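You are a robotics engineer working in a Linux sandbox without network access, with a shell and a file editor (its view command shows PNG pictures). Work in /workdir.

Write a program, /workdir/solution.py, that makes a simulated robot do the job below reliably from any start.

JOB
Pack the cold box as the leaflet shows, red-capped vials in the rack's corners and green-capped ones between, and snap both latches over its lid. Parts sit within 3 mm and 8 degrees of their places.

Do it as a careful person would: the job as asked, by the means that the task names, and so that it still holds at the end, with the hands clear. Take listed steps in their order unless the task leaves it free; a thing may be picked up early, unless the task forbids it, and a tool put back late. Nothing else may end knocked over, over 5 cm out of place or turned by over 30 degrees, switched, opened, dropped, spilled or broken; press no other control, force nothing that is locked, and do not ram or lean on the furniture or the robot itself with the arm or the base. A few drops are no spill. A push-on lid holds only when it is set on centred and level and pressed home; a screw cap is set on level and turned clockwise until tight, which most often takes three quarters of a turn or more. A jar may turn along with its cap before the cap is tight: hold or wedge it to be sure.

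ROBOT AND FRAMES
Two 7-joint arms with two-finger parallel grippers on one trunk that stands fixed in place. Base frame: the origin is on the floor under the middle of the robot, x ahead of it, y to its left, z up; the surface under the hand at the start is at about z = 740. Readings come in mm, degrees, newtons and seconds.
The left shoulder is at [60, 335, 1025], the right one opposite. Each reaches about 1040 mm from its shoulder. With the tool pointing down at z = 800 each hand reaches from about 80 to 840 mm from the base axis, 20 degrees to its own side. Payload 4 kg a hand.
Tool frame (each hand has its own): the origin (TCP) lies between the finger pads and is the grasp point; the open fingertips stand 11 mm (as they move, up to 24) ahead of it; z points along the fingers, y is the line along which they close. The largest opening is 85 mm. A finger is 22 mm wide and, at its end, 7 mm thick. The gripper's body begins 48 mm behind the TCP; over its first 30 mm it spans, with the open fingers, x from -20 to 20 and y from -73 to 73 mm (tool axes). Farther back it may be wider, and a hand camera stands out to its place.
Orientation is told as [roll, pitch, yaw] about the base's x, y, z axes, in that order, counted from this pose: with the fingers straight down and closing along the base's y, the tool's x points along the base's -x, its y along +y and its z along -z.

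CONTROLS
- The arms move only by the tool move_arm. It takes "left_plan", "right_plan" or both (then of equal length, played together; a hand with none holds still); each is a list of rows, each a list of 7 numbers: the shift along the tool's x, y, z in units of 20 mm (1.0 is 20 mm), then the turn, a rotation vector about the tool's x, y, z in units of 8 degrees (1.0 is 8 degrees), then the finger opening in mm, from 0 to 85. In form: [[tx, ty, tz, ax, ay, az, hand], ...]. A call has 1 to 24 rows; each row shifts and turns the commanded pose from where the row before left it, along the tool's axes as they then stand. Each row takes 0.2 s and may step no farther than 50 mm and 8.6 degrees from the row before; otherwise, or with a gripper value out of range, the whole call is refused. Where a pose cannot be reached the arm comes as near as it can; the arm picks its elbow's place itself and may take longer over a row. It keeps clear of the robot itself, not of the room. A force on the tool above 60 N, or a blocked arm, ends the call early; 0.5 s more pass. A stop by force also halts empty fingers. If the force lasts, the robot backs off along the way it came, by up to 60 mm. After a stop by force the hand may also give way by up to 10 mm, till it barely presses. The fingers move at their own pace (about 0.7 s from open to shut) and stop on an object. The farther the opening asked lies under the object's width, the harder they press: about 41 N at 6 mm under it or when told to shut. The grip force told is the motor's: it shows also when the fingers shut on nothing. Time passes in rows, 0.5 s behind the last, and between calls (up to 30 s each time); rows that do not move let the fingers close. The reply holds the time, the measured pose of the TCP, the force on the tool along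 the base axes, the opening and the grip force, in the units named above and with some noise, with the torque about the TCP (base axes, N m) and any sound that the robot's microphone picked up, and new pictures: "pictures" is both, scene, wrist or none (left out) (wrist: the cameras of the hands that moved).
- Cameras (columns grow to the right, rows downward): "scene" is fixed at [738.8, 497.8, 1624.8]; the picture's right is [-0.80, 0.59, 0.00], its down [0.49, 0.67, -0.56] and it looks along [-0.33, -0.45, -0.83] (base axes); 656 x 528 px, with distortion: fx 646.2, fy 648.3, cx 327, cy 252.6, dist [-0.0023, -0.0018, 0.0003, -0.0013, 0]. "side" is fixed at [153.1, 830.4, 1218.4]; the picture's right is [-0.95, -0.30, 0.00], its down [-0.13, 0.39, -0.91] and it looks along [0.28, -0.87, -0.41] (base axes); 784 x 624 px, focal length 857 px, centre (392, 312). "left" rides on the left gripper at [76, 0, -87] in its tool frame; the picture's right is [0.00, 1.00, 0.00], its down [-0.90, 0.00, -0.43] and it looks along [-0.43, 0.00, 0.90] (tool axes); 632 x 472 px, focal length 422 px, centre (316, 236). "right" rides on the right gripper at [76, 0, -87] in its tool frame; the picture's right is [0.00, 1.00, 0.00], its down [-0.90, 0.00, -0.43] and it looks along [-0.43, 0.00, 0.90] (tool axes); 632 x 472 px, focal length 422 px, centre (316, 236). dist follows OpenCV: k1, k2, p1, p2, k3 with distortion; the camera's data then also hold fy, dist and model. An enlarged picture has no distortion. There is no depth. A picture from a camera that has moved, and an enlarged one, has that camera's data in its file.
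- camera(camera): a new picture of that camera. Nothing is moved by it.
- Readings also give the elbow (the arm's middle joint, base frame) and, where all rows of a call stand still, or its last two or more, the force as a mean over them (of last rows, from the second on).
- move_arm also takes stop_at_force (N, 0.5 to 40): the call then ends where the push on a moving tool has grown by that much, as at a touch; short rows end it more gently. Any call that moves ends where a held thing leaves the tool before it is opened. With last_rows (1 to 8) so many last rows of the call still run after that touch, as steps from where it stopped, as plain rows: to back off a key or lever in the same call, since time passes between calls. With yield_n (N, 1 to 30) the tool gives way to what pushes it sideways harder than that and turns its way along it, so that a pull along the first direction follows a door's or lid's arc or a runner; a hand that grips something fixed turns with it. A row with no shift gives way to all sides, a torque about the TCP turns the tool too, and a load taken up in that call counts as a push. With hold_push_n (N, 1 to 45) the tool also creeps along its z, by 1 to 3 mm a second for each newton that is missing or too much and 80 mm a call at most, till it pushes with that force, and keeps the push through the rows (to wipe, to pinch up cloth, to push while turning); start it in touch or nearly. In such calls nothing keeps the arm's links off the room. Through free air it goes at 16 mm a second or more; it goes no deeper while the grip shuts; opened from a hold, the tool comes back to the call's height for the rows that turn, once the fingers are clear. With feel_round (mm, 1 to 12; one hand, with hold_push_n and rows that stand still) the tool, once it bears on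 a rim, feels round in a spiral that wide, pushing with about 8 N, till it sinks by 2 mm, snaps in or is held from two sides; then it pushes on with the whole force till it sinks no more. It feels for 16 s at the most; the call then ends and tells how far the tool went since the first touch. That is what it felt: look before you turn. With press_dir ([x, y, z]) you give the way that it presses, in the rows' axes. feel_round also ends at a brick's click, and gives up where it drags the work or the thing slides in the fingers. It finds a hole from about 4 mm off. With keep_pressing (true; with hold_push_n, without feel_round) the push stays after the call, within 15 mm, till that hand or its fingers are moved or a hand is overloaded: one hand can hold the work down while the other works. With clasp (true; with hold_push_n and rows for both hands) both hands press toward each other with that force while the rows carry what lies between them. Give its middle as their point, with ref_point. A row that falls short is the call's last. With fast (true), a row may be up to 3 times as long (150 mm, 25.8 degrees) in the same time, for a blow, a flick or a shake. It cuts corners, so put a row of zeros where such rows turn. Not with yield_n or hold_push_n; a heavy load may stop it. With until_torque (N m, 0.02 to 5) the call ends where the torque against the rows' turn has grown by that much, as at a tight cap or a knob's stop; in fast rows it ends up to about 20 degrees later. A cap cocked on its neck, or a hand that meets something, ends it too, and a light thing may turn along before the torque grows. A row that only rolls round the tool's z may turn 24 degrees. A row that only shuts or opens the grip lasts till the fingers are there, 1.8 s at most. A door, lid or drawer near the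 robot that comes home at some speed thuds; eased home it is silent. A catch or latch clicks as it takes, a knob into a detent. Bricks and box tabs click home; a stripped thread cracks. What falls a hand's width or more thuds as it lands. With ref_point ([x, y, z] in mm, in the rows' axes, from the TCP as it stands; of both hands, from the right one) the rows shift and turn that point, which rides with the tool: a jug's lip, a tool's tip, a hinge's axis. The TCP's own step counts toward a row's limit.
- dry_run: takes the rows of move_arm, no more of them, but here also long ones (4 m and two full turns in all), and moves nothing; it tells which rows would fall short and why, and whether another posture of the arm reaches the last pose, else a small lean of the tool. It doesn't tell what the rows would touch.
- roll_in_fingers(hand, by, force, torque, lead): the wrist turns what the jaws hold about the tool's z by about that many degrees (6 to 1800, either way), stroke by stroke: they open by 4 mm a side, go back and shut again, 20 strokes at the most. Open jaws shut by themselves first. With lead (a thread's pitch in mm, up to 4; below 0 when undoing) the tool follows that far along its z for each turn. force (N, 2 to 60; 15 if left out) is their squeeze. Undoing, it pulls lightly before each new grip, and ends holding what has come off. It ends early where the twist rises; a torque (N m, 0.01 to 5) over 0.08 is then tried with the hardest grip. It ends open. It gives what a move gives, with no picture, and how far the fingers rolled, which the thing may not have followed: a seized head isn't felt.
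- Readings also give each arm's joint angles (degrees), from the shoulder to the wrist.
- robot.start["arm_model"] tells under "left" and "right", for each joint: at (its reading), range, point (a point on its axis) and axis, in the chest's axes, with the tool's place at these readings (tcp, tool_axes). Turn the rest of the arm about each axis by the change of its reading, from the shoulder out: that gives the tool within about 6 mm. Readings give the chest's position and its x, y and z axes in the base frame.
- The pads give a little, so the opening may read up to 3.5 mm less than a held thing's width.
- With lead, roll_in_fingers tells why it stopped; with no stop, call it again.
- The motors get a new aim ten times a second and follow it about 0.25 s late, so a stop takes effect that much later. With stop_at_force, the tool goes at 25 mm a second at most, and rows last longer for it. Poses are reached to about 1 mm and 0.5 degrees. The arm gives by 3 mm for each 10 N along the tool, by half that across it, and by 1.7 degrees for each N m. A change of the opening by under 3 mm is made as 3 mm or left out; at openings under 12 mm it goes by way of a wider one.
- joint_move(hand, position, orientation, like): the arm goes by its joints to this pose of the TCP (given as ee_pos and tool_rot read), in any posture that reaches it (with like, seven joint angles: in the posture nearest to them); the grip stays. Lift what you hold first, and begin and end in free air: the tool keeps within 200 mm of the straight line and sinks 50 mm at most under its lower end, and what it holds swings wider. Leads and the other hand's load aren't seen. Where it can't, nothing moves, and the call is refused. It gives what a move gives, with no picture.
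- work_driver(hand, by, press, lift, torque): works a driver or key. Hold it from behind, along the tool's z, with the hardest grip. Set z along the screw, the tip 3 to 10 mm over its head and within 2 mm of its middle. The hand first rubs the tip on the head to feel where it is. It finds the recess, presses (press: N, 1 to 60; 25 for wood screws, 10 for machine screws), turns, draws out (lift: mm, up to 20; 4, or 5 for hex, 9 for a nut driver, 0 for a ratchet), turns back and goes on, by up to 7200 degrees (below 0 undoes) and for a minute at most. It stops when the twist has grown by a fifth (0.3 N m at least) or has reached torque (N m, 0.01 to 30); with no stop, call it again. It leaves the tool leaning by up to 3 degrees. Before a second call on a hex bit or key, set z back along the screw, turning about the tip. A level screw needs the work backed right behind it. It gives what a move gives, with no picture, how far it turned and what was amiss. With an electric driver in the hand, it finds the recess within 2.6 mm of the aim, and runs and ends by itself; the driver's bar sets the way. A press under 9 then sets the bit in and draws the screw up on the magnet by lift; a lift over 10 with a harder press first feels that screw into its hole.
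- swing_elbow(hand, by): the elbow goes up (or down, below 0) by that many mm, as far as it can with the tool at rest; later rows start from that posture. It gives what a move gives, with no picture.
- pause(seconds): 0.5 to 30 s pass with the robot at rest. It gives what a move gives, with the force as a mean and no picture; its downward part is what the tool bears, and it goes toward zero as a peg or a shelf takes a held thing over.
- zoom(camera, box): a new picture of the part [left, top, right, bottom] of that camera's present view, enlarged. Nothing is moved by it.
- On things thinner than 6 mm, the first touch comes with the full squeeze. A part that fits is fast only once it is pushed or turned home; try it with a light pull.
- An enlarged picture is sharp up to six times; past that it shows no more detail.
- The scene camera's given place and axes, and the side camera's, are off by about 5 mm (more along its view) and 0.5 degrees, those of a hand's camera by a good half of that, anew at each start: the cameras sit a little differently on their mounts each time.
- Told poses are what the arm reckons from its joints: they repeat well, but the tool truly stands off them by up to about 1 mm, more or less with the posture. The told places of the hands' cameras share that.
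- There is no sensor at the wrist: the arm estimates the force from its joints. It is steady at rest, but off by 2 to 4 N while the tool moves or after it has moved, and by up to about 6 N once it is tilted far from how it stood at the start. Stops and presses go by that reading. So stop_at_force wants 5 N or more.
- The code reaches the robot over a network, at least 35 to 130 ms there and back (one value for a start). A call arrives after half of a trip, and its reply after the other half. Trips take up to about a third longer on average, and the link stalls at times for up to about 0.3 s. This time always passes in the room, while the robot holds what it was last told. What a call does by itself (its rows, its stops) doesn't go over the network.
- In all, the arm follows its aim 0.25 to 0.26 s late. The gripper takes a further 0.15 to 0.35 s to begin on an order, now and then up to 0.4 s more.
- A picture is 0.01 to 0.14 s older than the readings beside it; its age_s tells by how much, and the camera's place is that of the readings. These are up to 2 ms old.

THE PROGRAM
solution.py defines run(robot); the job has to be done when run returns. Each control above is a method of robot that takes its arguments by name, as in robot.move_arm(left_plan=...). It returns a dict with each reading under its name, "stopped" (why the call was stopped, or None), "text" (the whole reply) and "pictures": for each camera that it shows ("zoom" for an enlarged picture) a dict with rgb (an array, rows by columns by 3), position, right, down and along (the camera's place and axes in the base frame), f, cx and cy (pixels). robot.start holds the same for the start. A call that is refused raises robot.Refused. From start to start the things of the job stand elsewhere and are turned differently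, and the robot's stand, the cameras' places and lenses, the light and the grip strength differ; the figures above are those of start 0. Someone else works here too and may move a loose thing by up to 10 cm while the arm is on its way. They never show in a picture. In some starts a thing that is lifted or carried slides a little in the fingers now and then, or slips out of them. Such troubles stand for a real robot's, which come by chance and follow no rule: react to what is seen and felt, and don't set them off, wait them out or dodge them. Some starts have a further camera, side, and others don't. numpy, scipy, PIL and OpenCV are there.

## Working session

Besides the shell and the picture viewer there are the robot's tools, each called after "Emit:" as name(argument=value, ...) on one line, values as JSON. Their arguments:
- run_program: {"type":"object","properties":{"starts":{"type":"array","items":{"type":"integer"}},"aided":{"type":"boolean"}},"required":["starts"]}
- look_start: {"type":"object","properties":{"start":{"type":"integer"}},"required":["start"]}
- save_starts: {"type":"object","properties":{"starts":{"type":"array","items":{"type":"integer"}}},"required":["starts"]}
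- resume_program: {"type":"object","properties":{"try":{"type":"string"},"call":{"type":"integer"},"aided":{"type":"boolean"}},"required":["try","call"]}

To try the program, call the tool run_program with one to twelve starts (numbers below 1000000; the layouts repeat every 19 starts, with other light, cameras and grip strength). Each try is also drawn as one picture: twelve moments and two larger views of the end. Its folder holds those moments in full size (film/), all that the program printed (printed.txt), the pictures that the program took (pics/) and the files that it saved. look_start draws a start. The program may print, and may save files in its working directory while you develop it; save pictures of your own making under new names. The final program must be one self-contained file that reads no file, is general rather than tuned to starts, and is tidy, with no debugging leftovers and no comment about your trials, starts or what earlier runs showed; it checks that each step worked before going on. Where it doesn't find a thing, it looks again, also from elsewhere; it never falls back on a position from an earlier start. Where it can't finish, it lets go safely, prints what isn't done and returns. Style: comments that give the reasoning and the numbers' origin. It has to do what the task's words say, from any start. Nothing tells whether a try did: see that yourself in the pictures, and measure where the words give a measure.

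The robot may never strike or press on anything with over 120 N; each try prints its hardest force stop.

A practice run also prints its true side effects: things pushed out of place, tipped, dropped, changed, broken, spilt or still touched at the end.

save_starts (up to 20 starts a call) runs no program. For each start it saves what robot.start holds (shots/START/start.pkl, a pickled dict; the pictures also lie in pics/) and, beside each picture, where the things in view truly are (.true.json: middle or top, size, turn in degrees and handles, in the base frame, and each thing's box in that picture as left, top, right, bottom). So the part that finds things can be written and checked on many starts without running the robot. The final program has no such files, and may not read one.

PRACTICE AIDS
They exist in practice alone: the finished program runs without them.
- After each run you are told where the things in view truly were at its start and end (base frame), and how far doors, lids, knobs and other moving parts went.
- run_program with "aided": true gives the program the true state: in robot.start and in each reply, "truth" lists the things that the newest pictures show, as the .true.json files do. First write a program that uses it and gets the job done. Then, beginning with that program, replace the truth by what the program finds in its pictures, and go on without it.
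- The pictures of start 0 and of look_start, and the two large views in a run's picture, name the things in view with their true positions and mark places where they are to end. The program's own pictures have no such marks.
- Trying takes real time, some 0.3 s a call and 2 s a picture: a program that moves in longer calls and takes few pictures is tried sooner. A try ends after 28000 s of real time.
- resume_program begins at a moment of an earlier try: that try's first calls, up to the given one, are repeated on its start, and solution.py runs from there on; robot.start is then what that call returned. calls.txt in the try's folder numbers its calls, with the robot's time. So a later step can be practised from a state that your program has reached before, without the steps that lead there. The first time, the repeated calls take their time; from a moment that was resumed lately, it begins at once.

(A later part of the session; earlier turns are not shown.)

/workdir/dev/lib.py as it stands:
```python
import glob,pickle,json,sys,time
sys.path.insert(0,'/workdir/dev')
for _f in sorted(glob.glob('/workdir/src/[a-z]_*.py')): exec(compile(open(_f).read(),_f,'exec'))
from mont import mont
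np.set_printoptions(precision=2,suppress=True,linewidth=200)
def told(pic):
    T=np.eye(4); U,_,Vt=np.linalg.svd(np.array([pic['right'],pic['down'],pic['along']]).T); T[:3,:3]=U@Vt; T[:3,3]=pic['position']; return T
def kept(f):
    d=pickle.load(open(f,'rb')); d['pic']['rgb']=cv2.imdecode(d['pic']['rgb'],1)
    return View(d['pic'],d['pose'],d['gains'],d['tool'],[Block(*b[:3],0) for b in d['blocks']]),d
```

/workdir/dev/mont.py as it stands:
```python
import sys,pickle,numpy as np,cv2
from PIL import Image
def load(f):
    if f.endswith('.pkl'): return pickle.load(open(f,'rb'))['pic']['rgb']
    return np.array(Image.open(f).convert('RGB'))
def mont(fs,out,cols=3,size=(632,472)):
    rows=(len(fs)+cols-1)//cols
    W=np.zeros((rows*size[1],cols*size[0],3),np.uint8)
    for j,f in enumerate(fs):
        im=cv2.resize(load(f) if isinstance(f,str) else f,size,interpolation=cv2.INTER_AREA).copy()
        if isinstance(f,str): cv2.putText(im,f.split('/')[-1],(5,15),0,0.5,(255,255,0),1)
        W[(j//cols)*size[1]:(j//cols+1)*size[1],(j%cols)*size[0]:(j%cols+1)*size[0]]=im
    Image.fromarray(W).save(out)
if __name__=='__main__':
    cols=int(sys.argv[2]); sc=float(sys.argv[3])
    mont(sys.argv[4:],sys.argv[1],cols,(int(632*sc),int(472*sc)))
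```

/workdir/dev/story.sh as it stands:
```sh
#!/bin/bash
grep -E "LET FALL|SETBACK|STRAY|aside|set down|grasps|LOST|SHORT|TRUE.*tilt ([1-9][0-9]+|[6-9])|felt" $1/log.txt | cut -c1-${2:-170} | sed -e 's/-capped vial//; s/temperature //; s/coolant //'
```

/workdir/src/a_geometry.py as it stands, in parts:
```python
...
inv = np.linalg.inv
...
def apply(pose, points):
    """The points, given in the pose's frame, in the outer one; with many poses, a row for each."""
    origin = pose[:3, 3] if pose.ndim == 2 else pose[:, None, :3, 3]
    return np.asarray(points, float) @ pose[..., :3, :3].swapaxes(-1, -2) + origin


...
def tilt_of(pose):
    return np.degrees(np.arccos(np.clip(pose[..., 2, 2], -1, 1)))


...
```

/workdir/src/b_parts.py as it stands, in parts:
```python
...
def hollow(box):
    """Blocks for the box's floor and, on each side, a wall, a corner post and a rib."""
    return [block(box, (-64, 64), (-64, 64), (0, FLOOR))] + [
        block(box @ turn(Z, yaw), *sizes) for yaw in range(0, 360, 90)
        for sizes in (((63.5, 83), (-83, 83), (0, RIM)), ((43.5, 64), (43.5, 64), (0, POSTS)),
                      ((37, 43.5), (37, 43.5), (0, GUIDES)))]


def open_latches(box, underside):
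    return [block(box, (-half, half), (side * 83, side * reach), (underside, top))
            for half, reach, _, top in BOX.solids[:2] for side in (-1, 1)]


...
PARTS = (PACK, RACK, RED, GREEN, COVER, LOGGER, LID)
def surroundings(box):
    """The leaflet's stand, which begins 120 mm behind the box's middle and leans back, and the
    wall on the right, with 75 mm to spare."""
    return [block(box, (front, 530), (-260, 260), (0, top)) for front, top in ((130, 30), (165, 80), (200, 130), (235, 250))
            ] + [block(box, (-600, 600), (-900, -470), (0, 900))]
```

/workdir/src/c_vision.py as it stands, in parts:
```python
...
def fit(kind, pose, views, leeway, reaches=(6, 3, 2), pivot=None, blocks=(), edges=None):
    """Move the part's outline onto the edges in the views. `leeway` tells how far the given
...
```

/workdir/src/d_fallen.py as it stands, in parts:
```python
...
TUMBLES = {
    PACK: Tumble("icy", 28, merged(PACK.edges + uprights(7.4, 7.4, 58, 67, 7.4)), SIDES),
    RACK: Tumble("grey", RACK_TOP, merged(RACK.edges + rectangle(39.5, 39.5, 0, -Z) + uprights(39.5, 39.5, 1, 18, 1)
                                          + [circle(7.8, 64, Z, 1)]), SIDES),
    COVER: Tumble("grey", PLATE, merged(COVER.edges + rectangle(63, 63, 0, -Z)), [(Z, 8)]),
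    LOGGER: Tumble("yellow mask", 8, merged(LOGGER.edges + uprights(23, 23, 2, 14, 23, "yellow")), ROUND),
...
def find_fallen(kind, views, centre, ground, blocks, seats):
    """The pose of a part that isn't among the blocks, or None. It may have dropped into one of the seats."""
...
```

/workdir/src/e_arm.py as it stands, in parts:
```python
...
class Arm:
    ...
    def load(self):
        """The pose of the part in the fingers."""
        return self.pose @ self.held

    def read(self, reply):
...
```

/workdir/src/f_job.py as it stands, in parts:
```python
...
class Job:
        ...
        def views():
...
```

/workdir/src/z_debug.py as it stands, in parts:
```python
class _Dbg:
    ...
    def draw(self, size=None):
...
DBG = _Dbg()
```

```bash
cd /workdir; cat > dev/t_stray.py <<'E'
"""t_stray.py rundir n : redo find_fallen on the stray views that begin at vNNN"""
exec(open('/workdir/dev/lib.py').read())
KIND={k.name:k for k in PARTS}
DBG.log=lambda *a: print(*a)
def scene(run,n):
    vs,ds=[],[]
    while glob.glob(f'/workdir/runs/{run}/v{n:03d}_stray.pkl') and len(vs)<3:
        v,d=kept(f'/workdir/runs/{run}/v{n:03d}_stray.pkl'); vs.append(v); ds.append(d); n+=1
    d=ds[-1]; box=d['box']
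    known=[b for n,ps in d['packed'].items() for p in ps for b in KIND[n].blocks(box@p,0)]+[b for n,ps in d['loose'].items() for p in ps for b in KIND[n].blocks(p,0)]
    return vs,d,box,hollow(box)+known+surroundings(box)
def show(kind,pose,vs,name):
    ims=[]
    for v in vs:
        fit(kind,pose,[v],np.zeros(6),(2,),edges=TUMBLES[kind].edges); ims.append(DBG.draw())
    cv2.imwrite(name,np.hstack(ims)[...,::-1])
if __name__=='__main__' and len(sys.argv)>2:
    import resource
    vs,d,box,blocks=scene(sys.argv[1],int(sys.argv[2])); kind=KIND[d['stray']]
    t0=time.time(); pose=find_fallen(kind,vs,np.array(d['point']),box[2,3],blocks+open_latches(box,50),[])
    print(kind.name,time.time()-t0,resource.getrusage(0).ru_maxrss//1000,'MB')
    cv2.imwrite('/tmp/views.png',np.hstack([v.picture['rgb'] for v in vs])[...,::-1])
    if pose is not None:
        print(apply(inv(box)@pose,(0,0,kind.height/2)),tilt_of(pose)); show(kind,pose,vs,'/tmp/stray.png')
E
mkdir -p /tmp/w; cd /tmp/w; OMP_NUM_THREADS=1 python3 /workdir/dev/t_stray.py 021_start15 30; free -m; nproc
```

```text
fallen coolant pack q0.98/316/t89 q0.98/316/t89 q0.98/315/t89 q0.98/314/t90
coolant pack 17.122599840164185 660 MB
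[-19.91 324.11   9.17] 89.21661304627823
               total        used        free      shared  buff/cache   available
Mem:            3984         430        3108          13         697        3553
Swap:              0           0           0
2
```

```bash
cd /workdir; grep -E "aside|down|closed|STOP|settled" runs/021_start13/log.txt | sed -n 4,36p | cut -c1-200; echo; n=$(grep -n "LET FALL green" runs/021_start13/log.txt | cut -d: -f1); sed -n "$n,$((n+42))p" runs/021_start13/log.txt | cut -c1-180
```

```text
[69 145s] aside coolant pack w 14.8 open 32 up [0. 0. 1.] lean 26 to [-20. 180.   0.] 47
[74 186s] settled 3 [-0.4 -0.3  0.1] [-0.   0.2 -0. ]
[75 188s] STOP stopped in row 6 (left hand): the force on the tool changed by as much as was asked; the commanded p [] [350.1 232.5 806.6] [-0.8  0.1 -0.3] 31.2
[75 188s] down [ 4.   1.4 -8.9  0.1 -0.2  0. ] [-0.8  0.1 -0.3]
[84 203s] aside coolant pack w 14.8 open 41 up [0. 0. 1.] lean 39 to [-20. 180.   0.] 50
[87 214s] settled 1 [-0.5  0.1 -0. ] [-0.3 -0.  -0. ]
[88 216s] STOP stopped in row 5 (left hand): the force on the tool changed by as much as was asked; the commanded p [] [353.5 230.7 805.3] [ 0.6 -0.6  1.5] 42.4
[88 216s] down [  3.2   6.9 -10.5   0.5   0.    0.2] [ 0.6 -0.6  1.5]
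[97 236s] aside coolant pack w 14.8 open 45 up [0. 0. 1.] lean 24 to [-20. 180.   0.] 50
[101 279s] settled 2 [0.2 0.1 0.1] [ 0.1 -0.3  0.2]
[102 281s] STOP stopped in row 6 (left hand): the force on the tool changed by as much as was asked; the commanded p [] [347.7 230.2 806.5] [-1.8  0.   2.4] 45.1
[102 281s] down [ 4.   2.2 -9.7  0.2  0.3  0.1] [-1.8  0.   2.4]
[111 299s] aside coolant pack w 14.8 open 37 up [0. 0. 1.] lean 22 to [-20. 180.   0.] 50
[115 340s] settled 2 [ 0.1 -0.2  0.4] [-0.   0.  -0.4]
[116 342s] STOP stopped in row 7 (left hand): the force on the tool changed by as much as was asked; the commanded p [] [346.7 230.2 802.6] [-1.6 -0.5  3.5] 36.5
[116 342s] down [-3.1  0.5 -6.2 -0.1 -0.   0.3] [-1.6 -0.5  3.5]
[118 344s] closed 0.0 14.8 [ 0.6 -0.6  0.8]
[128 370s] aside coolant pack w 14.8 open 45 up [0. 0. 1.] lean 19 to [-20. 180.   0.] 50
[130 410s] settled 0 [ 0.1 -0.2  0.7] [-0.1  0.   0. ]
[131 412s] down [-0.3 -0.1 -0.7  0.1 -0.  -0. ] [-0.9 -0.5  0.8]
[133 415s] closed 14.7 14.8 [-1.8  0.3  4.8]
[141 437s] set down [ 0.7  0.3  0.4  0.2 -0.4 -0.3] [-1.8 -0.5  4.9]
[158 489s] settled 0 [-0.4  0.4  0.3] [ 0.  -0.1 -0.1]
[159 491s] closed 14.7 14.8 [-0.8 -0.3  1.3]
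[167 507s] settled 0 [ 0.1 -0.4  0.3] [0.1 0.1 0.1]
[168 510s] settled 0 [-0.2  0.5  0.3] [-0.   0.1  0.1]
[170 513s] settled 1 [-0.4 -0.1  0.3] [0.1 0.1 0.1]
[199 604s] aside coolant pack w 82 open 85 up [0. 0. 1.] lean 41 to [-30. 190.   0.] 50
[202 644s] settled 0 [ 0.3  0.3 -0.2] [-0.1 -0.  -0.3]
[203 646s] down [0.1 0.4 0.5 0.1 0.  0.3] [-0.5 -0.2  0.2]
[205 649s] closed 82.4 82 [-0.4 -0.4  0.5]
[214 676s] STOP stopped in row 7 (left hand): the force on the tool changed by as much as was asked; the commanded p [] [454.7 174.6 781.4] [-0.1 -1.   0.7] 81.9
[215 677s] set down [-0.1 -0.1  1.1  0.2  0.1 -0.4] [ 0.  -1.3  0.5]

[647 1829s] LET FALL green-capped vial [-25.8   1.7 136.1]
[647 1829s] SETBACK the green-capped vial was let fall [459.  -18.8 939. ] [-22.7   1.5 190.7]
[650 1836s] box refit [-0.06, 0.3, -0.25, 0.04] [1.0, 96.0, 96.0, 0.12]
[657 1851s] elbow left 57 [ 27.  37. -24.  66.  14.  80.  33.]
[658 1852s] box refit [0.16, 0.35, 0.02, -0.01] [1.0, 96.0, 96.0, 0.12]
[662 1860s] survey {'coolant pack': [], 'vial rack': [], 'red-capped vial': [], 'green-capped vial': [(310.0, 110.0, 748.0, 0)], 'inner cover': [(488.0, 258.0, 748.0, -28)], 'tempe
[664 1865s] elbow left 59 [ 27.  36. -23.  73.  11.  74.  93.]
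[669 1875s] fallen green-capped vial q0.55/143/t23 q0.54/142/t23 q0.54/142/t23 q0.54/140/t23
[672 1914s] elbow left 54 [ 28.  39. -22.  68.  11.  77. 121.]
[677 1924s] fallen green-capped vial q0.54/133/t21 q0.53/132/t21 q0.53/130/t21 q0.53/129/t21
[683 1970s] elbow left -51 [ 41.  32.  24.  80. -10.  70. -70.]
[684 1971s] fallen green-capped vial q0.32/48/t165 q0.32/48/t165 q0.26/43/t160 q0.25/39/t161
[691 2019s] fallen green-capped vial q0.35/68/t91 q0.32/63/t92 q0.32/63/t90 q0.32/63/t90
[698 2068s] fallen green-capped vial q0.28/68/t158 q0.24/59/t167 q0.21/49/t165 q0.21/47/t160
[705 2106s] fallen green-capped vial q0.44/48/t23 q0.41/45/t23 q0.31/40/t16 q0.33/35/t82
[712 2155s] elbow left -45 [ 19.  25.  23.  90.  -7.  66. -81.]
[713 2156s] fallen green-capped vial q0.00/0/t0 q0.00/0/t0 q0.00/0/t0 q0.00/0/t0
[720 2180s] elbow right 62 [ 20.  25.  31.  92. -11.  65. -54.]
[721 2181s] fallen green-capped vial q0.00/0/t0 q0.00/0/t0 q0.00/0/t0 q0.00/0/t0
[728 2203s] fallen green-capped vial q0.00/0/t0 q0.00/0/t0 q0.00/0/t0 q0.00/0/t0
[735 2223s] fallen green-capped vial q0.00/0/t0 q0.00/0/t0 q0.00/0/t0 q0.00/0/t0
[738 2234s] grasp green-capped vial [309.9 109.8 748.1] -0.0 (75, 8, 0) 42.0
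[740 2238s] pick 30 [310.  110.4 748.1] -0.0 [0.89, 32.0, 36.0, 0.15]
[742 2242s] pick 0 [309.6 109.9 749.2] -0.0 [0.94, 34.0, 36.0, 0.12]
[743 2243s] settled 1 [-0.1 -0.2  0.3] [ 0.  -0.1 -0. ]
[744 2244s] closed 14.7 15.0 [-1.5  1.   0.1]
[745 2245s] grasped [-0.1 -0.   0.   0.  -0.   0. ] [0.9, 18.0, 20.0, 0.21]
[749 2254s] elbow left 47 [ 29.  41. -18.  69.   6.  77. 135.]
[751 2255s] load 0.98 48 14.7
[751 2255s] box refit [0.08, -0.23, 0.0, 0.05] [1.0, 58.0, 58.0, 0.13]
[751 2255s] base [-0.7, 0.61, 16.23, -0.34] [0.82, 64.0, 78.0, 0.21]
[752 2260s] STOP stopped in row 16 (left hand): the force on the tool changed by as much as was asked; the commanded  [] [460.5 -18.9 872.7] [-1.5  1.3  0.2] 14.7
[753 2261s] lowered [-0.3  0.6 50.4 -0.2 -0.  -0.2] [-1.5  1.3  0.1]
[758 2267s] load 0.52 48 SLID [ 0.2  0.5 -0.4  0.5 -0.3 -0. ] [0.98, 47.0, 48.0, 0.23] 14.7
[758 2267s] box refit [-0.01, 0.16, 0.19, -0.0] [1.0, 59.0, 59.0, 0.13]
[758 2267s] base [-1.08, 0.69, 16.26, -0.15] [0.8, 64.0, 80.0, 0.22]
[759 2272s] STOP stopped in row 17 (left hand): the force on the tool changed by as much as was asked; the commanded  [] [460.6 -19.8 871.6] [-1.7  1.9  2.7] 14.7
[760 2273s] lowered [ 1.1  1.6 48.4  0.5 -0.4  0.3] [-1.6  1.9  2.6]
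[765 2279s] load 1.0 48 14.7
[765 2279s] box refit [-0.07, 0.11, 0.13, -0.04] [1.0, 59.0, 59.0, 0.13]
[765 2279s] base [-1.02, 0.7, 16.28, -0.01] [0.74, 56.0, 76.0, 0.25]
[766 2284s] STOP stopped in row 18 (left hand): the force on the tool changed by as much as was asked; the commanded  [] [458.2 -19.3 861.7] [-2.2  2.1  2.1] 14.7
[767 2286s] lowered [-0.1 -1.4 38.4 -0.2 -0.2  0.2] [-2.4  2.   2.2]
```

```bash
cd /workdir; n=$(grep -n "SHORT" runs/021_start9/log.txt | head -1| cut -d: -f1); sed -n "$((n-14)),$((n+6))p" runs/021_start9/log.txt | cut -c1-200; grep SHORT runs/021_start12/log.txt; ls runs/021_start13 | grep -E "aside" | head -5; ls runs/021_start7 | grep -E "look" | tail -3
```

```text
[1147 3071s] closed 38.2 38 [-1.7  1.3  0.8]
[1151 3076s] load 0.22 69 38.2
[1155 3088s] set down [ 1.2 -0.3 -0.   0.  -0.1 -0.1] [-0.5  0.6  3.4]
[1165 3110s] fallen green-capped vial q0.77/243/t87 q0.77/243/t87 q0.77/241/t88 q0.75/240/t87
[1165 3110s] STRAY green-capped vial right [ 319.5 -106.9  756.2] [-160.3  -35.2    8.5] 87
[1165 3110s] grasps 29 w15 r2.8 m8 7.4| w16 r4.3 m0 4.2| w16 r4.2 m0 4.2| w16 r4.0 m0 4.2| w16 r5.6 m0 4.1|
[1165 3110s] berths 600 49.181396
[1166 3110s] dry every row is in reach
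[1166 3110s] aside green-capped vial w 15.0 open 23 up [0. 0. 1.] lean 41 to [-150.  -70.    0.] 49
[1169 3152s] elbow right -68 [150. -24. 146. 132. -43.  43. 145.]
[1171 3158s] settled 1 [-0.1  0.4 -0.3] [-0.  0. -0.]
[1172 3161s] down [ 0.2  0.3  0.2  0.1 -0.  -0.1] [ 1.2  0.7 -1.2]
[1174 3163s] closed 15.1 15.0 [ 1.3  0.7 -1.2]
[1178 3167s] load 0.02 85 15.1
[1180 3173s] SHORT [  3.8  -1.4  -1.1   1.3 -32.9  -3.2] [ 320.3 -122.6  935.8] [175. -42.  93. 116.  52.  84.  13.]
[1180 3173s] SETBACK the right arm fell short of its aim [ 323.2 -125.6  935.8] [-157.1  -54.4  188.1]
[1182 3175s] SHORT [  3.7  -1.3  -1.2   1.3 -32.9  -3.2] [ 320.3 -122.6  935.8] [175. -42.  93. 116.  52.  84.  13.]
[1182 3175s] SETBACK the right arm fell short of its aim [ 323.1 -125.6  935.7] [-157.2  -54.4  188. ]
[1182 3175s] LOST green-capped vial
[1184 3177s] SHORT [  4.8  -1.5  -1.3   1.3 -32.8  -3.2] [ 320.3 -122.6  935.8] [175. -40.  94. 116.  52.  83.  14.]
[1184 3177s] SETBACK the right arm fell short of its aim [ 323.8 -126.5  935.9] [-156.5  -55.3  188.2]
[970 3100s] SHORT [ -0.2  -0.1 -27.6   0.    0.    0. ] [ 530.6   78.8 1130. ] [ 40.  56.  -8.   6.   8. 118.  64.]
v023_aside.pkl
v027_aside.pkl
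v031_aside.pkl
v035_aside.pkl
v039_aside.pkl
v195_look.pkl
v200_look.pkl
v209_look.pkl
```

```bash
cd /workdir; cat > dev/pics.py <<'E'
import sys,pickle,cv2,numpy as np,glob
ims=[]
for f in sys.argv[1:]:
    d=pickle.load(open(glob.glob(f+'*')[0],'rb')); im=cv2.imdecode(d['pic']['rgb'],1)[...,::-1].copy(); im=cv2.resize(im,(632,472)); cv2.putText(im,f[-22:],(5,15),0,.5,(0,255,255),1); ims.append(im)
while len(ims)%2: ims.append(ims[0]*0)
cv2.imwrite('/tmp/p.png',np.vstack([np.hstack(ims[i:i+2]) for i in range(0,len(ims),2)]))
E
ls runs/021_start13 | grep -E "^v1[2-5][0-9]_stray" | head -3; python3 - <<'E'
import glob,pickle
for f in sorted(glob.glob('/workdir/runs/021_start13/v*_stray.pkl')):
    d=pickle.load(open(f,'rb'))
    if 'green' in d['stray']: print(f); break
E
python3 dev/pics.py runs/021_start13/v021 runs/021_start13/v023 runs/021_start13/v027 runs/021_start7/v200
```

```text
v153_stray.pkl
v154_stray.pkl
v155_stray.pkl
/workdir/runs/021_start13/v153_stray.pkl
```

View /tmp/p.png

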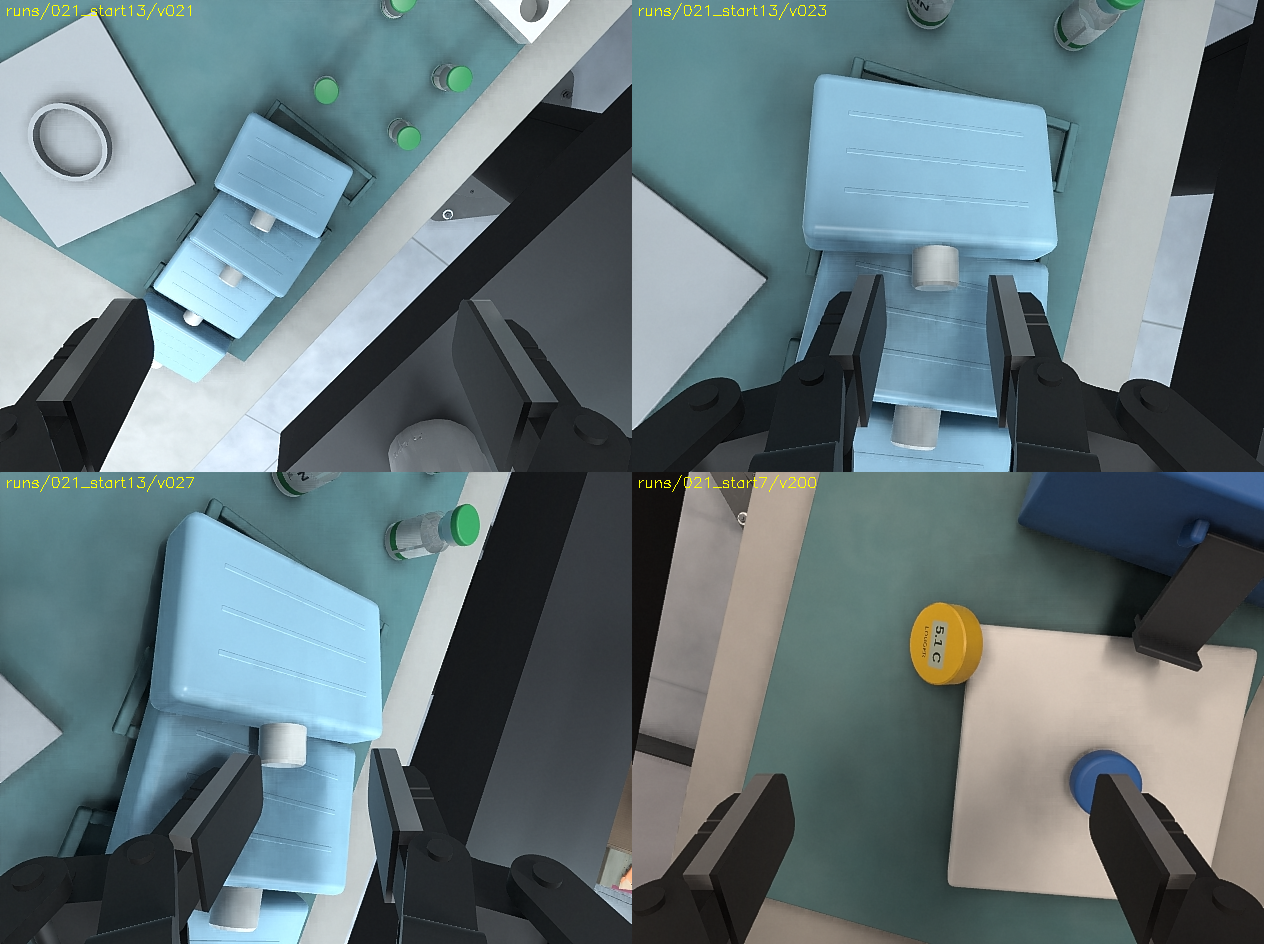

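```bash
cd /workdir; grep -h -B1 "STRAY" runs/021_*/log.txt | grep fallen | awk '{print $4,$5,$6,$7}' | sed -e 's/-capped vial//; s/coolant //; s/vial rack/rack/; s/inner //; s/temperature //' | awk '{print $1,$2}' | sort | awk '{a[$1]=a[$1]" "$2} END{for(k in a) print k":"substr(a[k],1,900)}'; echo; grep "fallen vial rack" runs/021_start16/log.txt | head -14 | cut -c1-110; python3 - <<'E'
import numpy as np,glob
for f in sorted(glob.glob('/workdir/runs/02[01]_*/joints.txt')):
    J=np.array([[float(x) for x in l.split()[2:]] for l in open(f)])[:,7:]
    print(f[14:26],J[:,:3].min(0),J[:,:3].max(0))
E
```

```text
logger: q0.71/187/t5
red: q0.86/273/t91 q0.87/197/t89 q0.87/277/t90 q0.92/291/t91
lid: q0.81/264/t0 q0.81/288/t35 q0.81/290/t35 q0.83/296/t35 q0.84/301/t35 q0.84/303/t35 q0.85/291/t35 q0.85/302/t35 q0.86/303/t35 q0.87/281/t3 q0.87/308/t35 q0.87/310/t35 q0.87/311/t35 q0.87/313/t35 q0.88/277/t2 q0.88/311/t35 q0.88/313/t35 q0.88/313/t35 q0.88/313/t35 q0.88/314/t35 q0.88/314/t35 q0.88/315/t35 q0.89/316/t35 q0.91/325/t35 q0.92/324/t35 q0.92/329/t35 q0.92/330/t35 q0.92/331/t35 q0.93/330/t35 q0.95/338/t35 q0.95/338/t35 q0.95/339/t35 q0.95/339/t35 q0.96/340/t35 q0.96/343/t35
pack: q0.86/245/t40 q0.89/259/t41 q0.93/294/t90 q0.94/290/t100 q0.94/301/t89 q0.95/307/t90 q0.96/201/t90 q0.97/271/t91 q0.98/316/t69 q0.98/316/t90 q0.99/317/t71 q0.99/319/t88 q1.00/308/t89 q1.00/320/t72 q1.00/321/t71 q1.00/321/t88 q1.00/322/t71
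rack: q0.63/136/t102 q0.67/90/t89 q0.78/57/t84 q0.87/135/t93 q0.92/926/t0 q0.93/930/t0 q0.93/951/t0 q0.94/915/t0 q0.94/922/t0 q0.94/934/t0 q0.94/938/t0 q0.94/938/t0 q0.94/946/t0 q0.95/355/t0 q0.95/937/t0 q0.95/940/t0 q0.95/950/t0 q0.96/335/t0 q0.96/752/t0 q0.96/869/t0 q0.96/933/t0 q0.96/936/t0 q0.96/944/t0 q0.96/947/t0 q0.96/949/t0 q0.96/954/t0 q0.97/888/t19 q0.97/932/t0 q0.97/934/t0 q0.97/934/t0 q0.97/934/t0 q0.97/941/t0 q0.98/941/t0 q0.98/947/t0 q0.98/964/t0 q0.98/986/t0 q0.99/947/t0
cover: q0.94/552/t0
green: q0.75/239/t92 q0.76/242/t91 q0.77/243/t87 q0.79/176/t90 q0.79/249/t90 q0.79/249/t91 q0.79/250/t89 q0.79/252/t90 q0.80/253/t90 q0.80/255/t89 q0.80/255/t89 q0.81/256/t88 q0.81/257/t90 q0.81/258/t92 q0.82/262/t91 q0.83/263/t91 q0.83/264/t89 q0.83/264/t90 q0.83/264/t90 q0.84/247/t89 q0.84/265/t90 q0.84/265/t92 q0.84/266/t90 q0.85/268/t90 q0.85/269/t90 q0.85/269/t91 q0.85/269/t92 q0.85/270/t89 q0.85/271/t90 q0.86/272/t90 q0.86/274/t90 q0.86/274/t91 q0.86/275/t90 q0.86/275/t90 q0.86/275/t91 q0.87/275/t91 q0.87/277/t91 q0.89/282/t91 q0.91/289/t92 q0.91/290/t89 q0.92/291/t90

[257 565s] fallen vial rack q0.87/135/t93 q0.51/125/t100 q0.49/121/t105 q0.49/119/t104
[290 666s] fallen vial rack q0.40/80/t90 q0.41/70/t103 q0.41/70/t100 q0.27/27/t105
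[298 715s] fallen vial rack q0.30/86/t103 q0.42/60/t82 q0.13/125/t0 q0.13/116/t1
[305 764s] fallen vial rack q0.47/93/t94 q0.14/143/t1 q0.12/124/t0 q0.36/36/t80
[312 812s] fallen vial rack q0.50/123/t87 q0.44/109/t87 q0.44/108/t87 q0.43/104/t86
[320 863s] fallen vial rack q0.55/139/t91 q0.44/93/t92 q0.36/90/t96 q0.27/26/t101
[327 913s] fallen vial rack q0.56/138/t86 q0.53/115/t86 q0.40/88/t93 q0.39/88/t103
[335 962s] fallen vial rack q0.44/102/t89 q0.42/99/t89 q0.23/82/t82 q0.21/76/t82
[343 1011s] fallen vial rack q0.56/80/t93 q0.33/53/t86 q0.22/53/t100 q0.15/25/t76
[351 1062s] fallen vial rack q0.42/104/t97 q0.42/101/t97 q0.41/92/t100 q0.37/74/t93
[359 1111s] fallen vial rack q0.48/117/t95 q0.48/117/t94 q0.44/104/t90 q0.31/76/t91
[366 1159s] fallen vial rack q0.45/67/t71 q0.46/60/t70 q0.42/64/t96 q0.35/53/t92
[387 1257s] fallen vial rack q0.49/78/t93 q0.42/82/t84 q0.44/68/t91 q0.44/68/t78
[394 1306s] fallen vial rack q0.45/95/t96 q0.59/65/t85 q0.46/69/t75 q0.47/64/t90
020_start0/j [-64.   8. -68.] [58. 63. 48.]
020_start1/j [-85.  -4. -86.] [76. 61. 39.]
020_start14/ [-88.  -7. -90.] [93. 60. 38.]
020_start21/ [-38.  -4. -74.] [73. 52. 52.]
020_start22/ [-50.  10. -51.] [74. 64. 49.]
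020_start23/ [-71.   4. -74.] [68. 63. 39.]
020_start24/ [-54.   8. -86.] [77. 63. 45.]
020_start25/ [-50. -41. -49.] [135.  66.  86.]
020_start26/ [-47. -33. -73.] [120.  63.  80.]
020_start27/ [-64.   1. -76.] [82. 62. 46.]
020_start28/ [-42.   1. -84.] [65. 62. 46.]
020_start6/j [-71. -40. -97.] [133.  66.  87.]
021_start10/ [-42.  13. -58.] [53. 70. 46.]
021_start12/ [ -61.    5. -101.] [80. 64. 52.]
021_start13/ [-60.  -1. -75.] [80. 62. 65.]
021_start15/ [-26. -30. -44.] [124.  54.  74.]
021_start16/ [-53.   1. -65.] [67. 63. 58.]
021_start17/ [-63. -12. -86.] [79. 62. 64.]
021_start2/j [-58.  -3. -92.] [80. 66. 47.]
021_start3/j [-50.   6. -78.] [74. 64. 49.]
021_start4/j [-70.  -1. -71.] [70. 63. 53.]
021_start7/j [-59. -36. -76.] [118.  63.  77.]
021_start8/j [ -57.   -2. -100.] [79. 64. 56.]
021_start9/j [-56. -56. -72.] [175.  58. 146.]
```

```bash
cd /workdir; for r in 020_start25 020_start26 021_start15; do awk '($10>100||$10<-100)' runs/$r/joints.txt | awk 'NR%3==1' | head -8; echo; done; grep -n -E "^31[0-9]{2}" runs/021_start9/joints.txt | sed -n '10,24p'
```

```text
0.0 left 464.0 283.0 1051.0 0 254.0 517.0 1348.0 134.0 -41.0 86.0 91.0 41.0 91.0 133.0

0.0 right 430.0 -332.0 1131.0 0 182.0 -516.0 1382.0 120.0 -33.0 80.0 84.0 33.0 100.0 144.0

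0.0 right 382.0 -256.0 1121.0 0 182.0 -495.0 1392.0 124.0 -30.0 74.0 92.0 29.0 96.0 131.0

1115:3160.6 right 326.0 -129.0 778.0 -72 353.0 -513.0 1266.0 145.0 -56.0 137.0 136.0 -35.0 10.0 150.0
1116:3161.6 right 326.0 -129.0 778.0 -72 353.0 -512.0 1266.0 145.0 -56.0 137.0 136.0 -35.0 10.0 150.0
1117:3163.3 right 326.0 -129.0 778.0 -72 353.0 -512.0 1266.0 145.0 -56.0 137.0 136.0 -35.0 10.0 150.0
1118:3164.4 right 326.0 -129.0 790.0 -72 342.0 -507.0 1282.0 145.0 -53.0 137.0 136.0 -35.0 12.0 148.0
1119:3166.2 right 325.0 -130.0 914.0 -72 213.0 -440.0 1401.0 139.0 -27.0 132.0 132.0 -36.0 39.0 136.0
1120:3167.2 right 325.0 -130.0 913.0 -72 213.0 -441.0 1401.0 139.0 -27.0 132.0 132.0 -36.0 39.0 136.0
1121:3171.7 right 323.0 -125.0 936.0 -64 335.0 -340.0 1344.0 175.0 -42.0 93.0 116.0 52.0 84.0 12.0
1122:3172.7 right 323.0 -126.0 936.0 -64 334.0 -341.0 1344.0 175.0 -42.0 93.0 116.0 52.0 84.0 13.0
1123:3173.7 right 323.0 -126.0 936.0 -64 334.0 -341.0 1344.0 175.0 -42.0 93.0 116.0 52.0 84.0 13.0
1124:3174.7 right 323.0 -126.0 936.0 -64 334.0 -341.0 1344.0 175.0 -42.0 93.0 116.0 52.0 84.0 13.0
1125:3176.0 right 324.0 -126.0 936.0 -64 328.0 -341.0 1349.0 175.0 -40.0 94.0 116.0 52.0 83.0 14.0
1126:3177.0 right 324.0 -126.0 936.0 -64 328.0 -341.0 1349.0 175.0 -40.0 94.0 116.0 52.0 83.0 14.0
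1127:3178.0 right 324.0 -126.0 936.0 -64 328.0 -341.0 1349.0 175.0 -40.0 94.0 116.0 52.0 83.0 14.0
1128:3179.0 right 324.0 -126.0 936.0 -64 328.0 -341.0 1349.0 175.0 -40.0 94.0 116.0 52.0 83.0 14.0
1129:3179.9 right 324.0 -126.0 936.0 -64 328.0 -341.0 1349.0 175.0 -40.0 94.0 116.0 52.0 83.0 14.0
```

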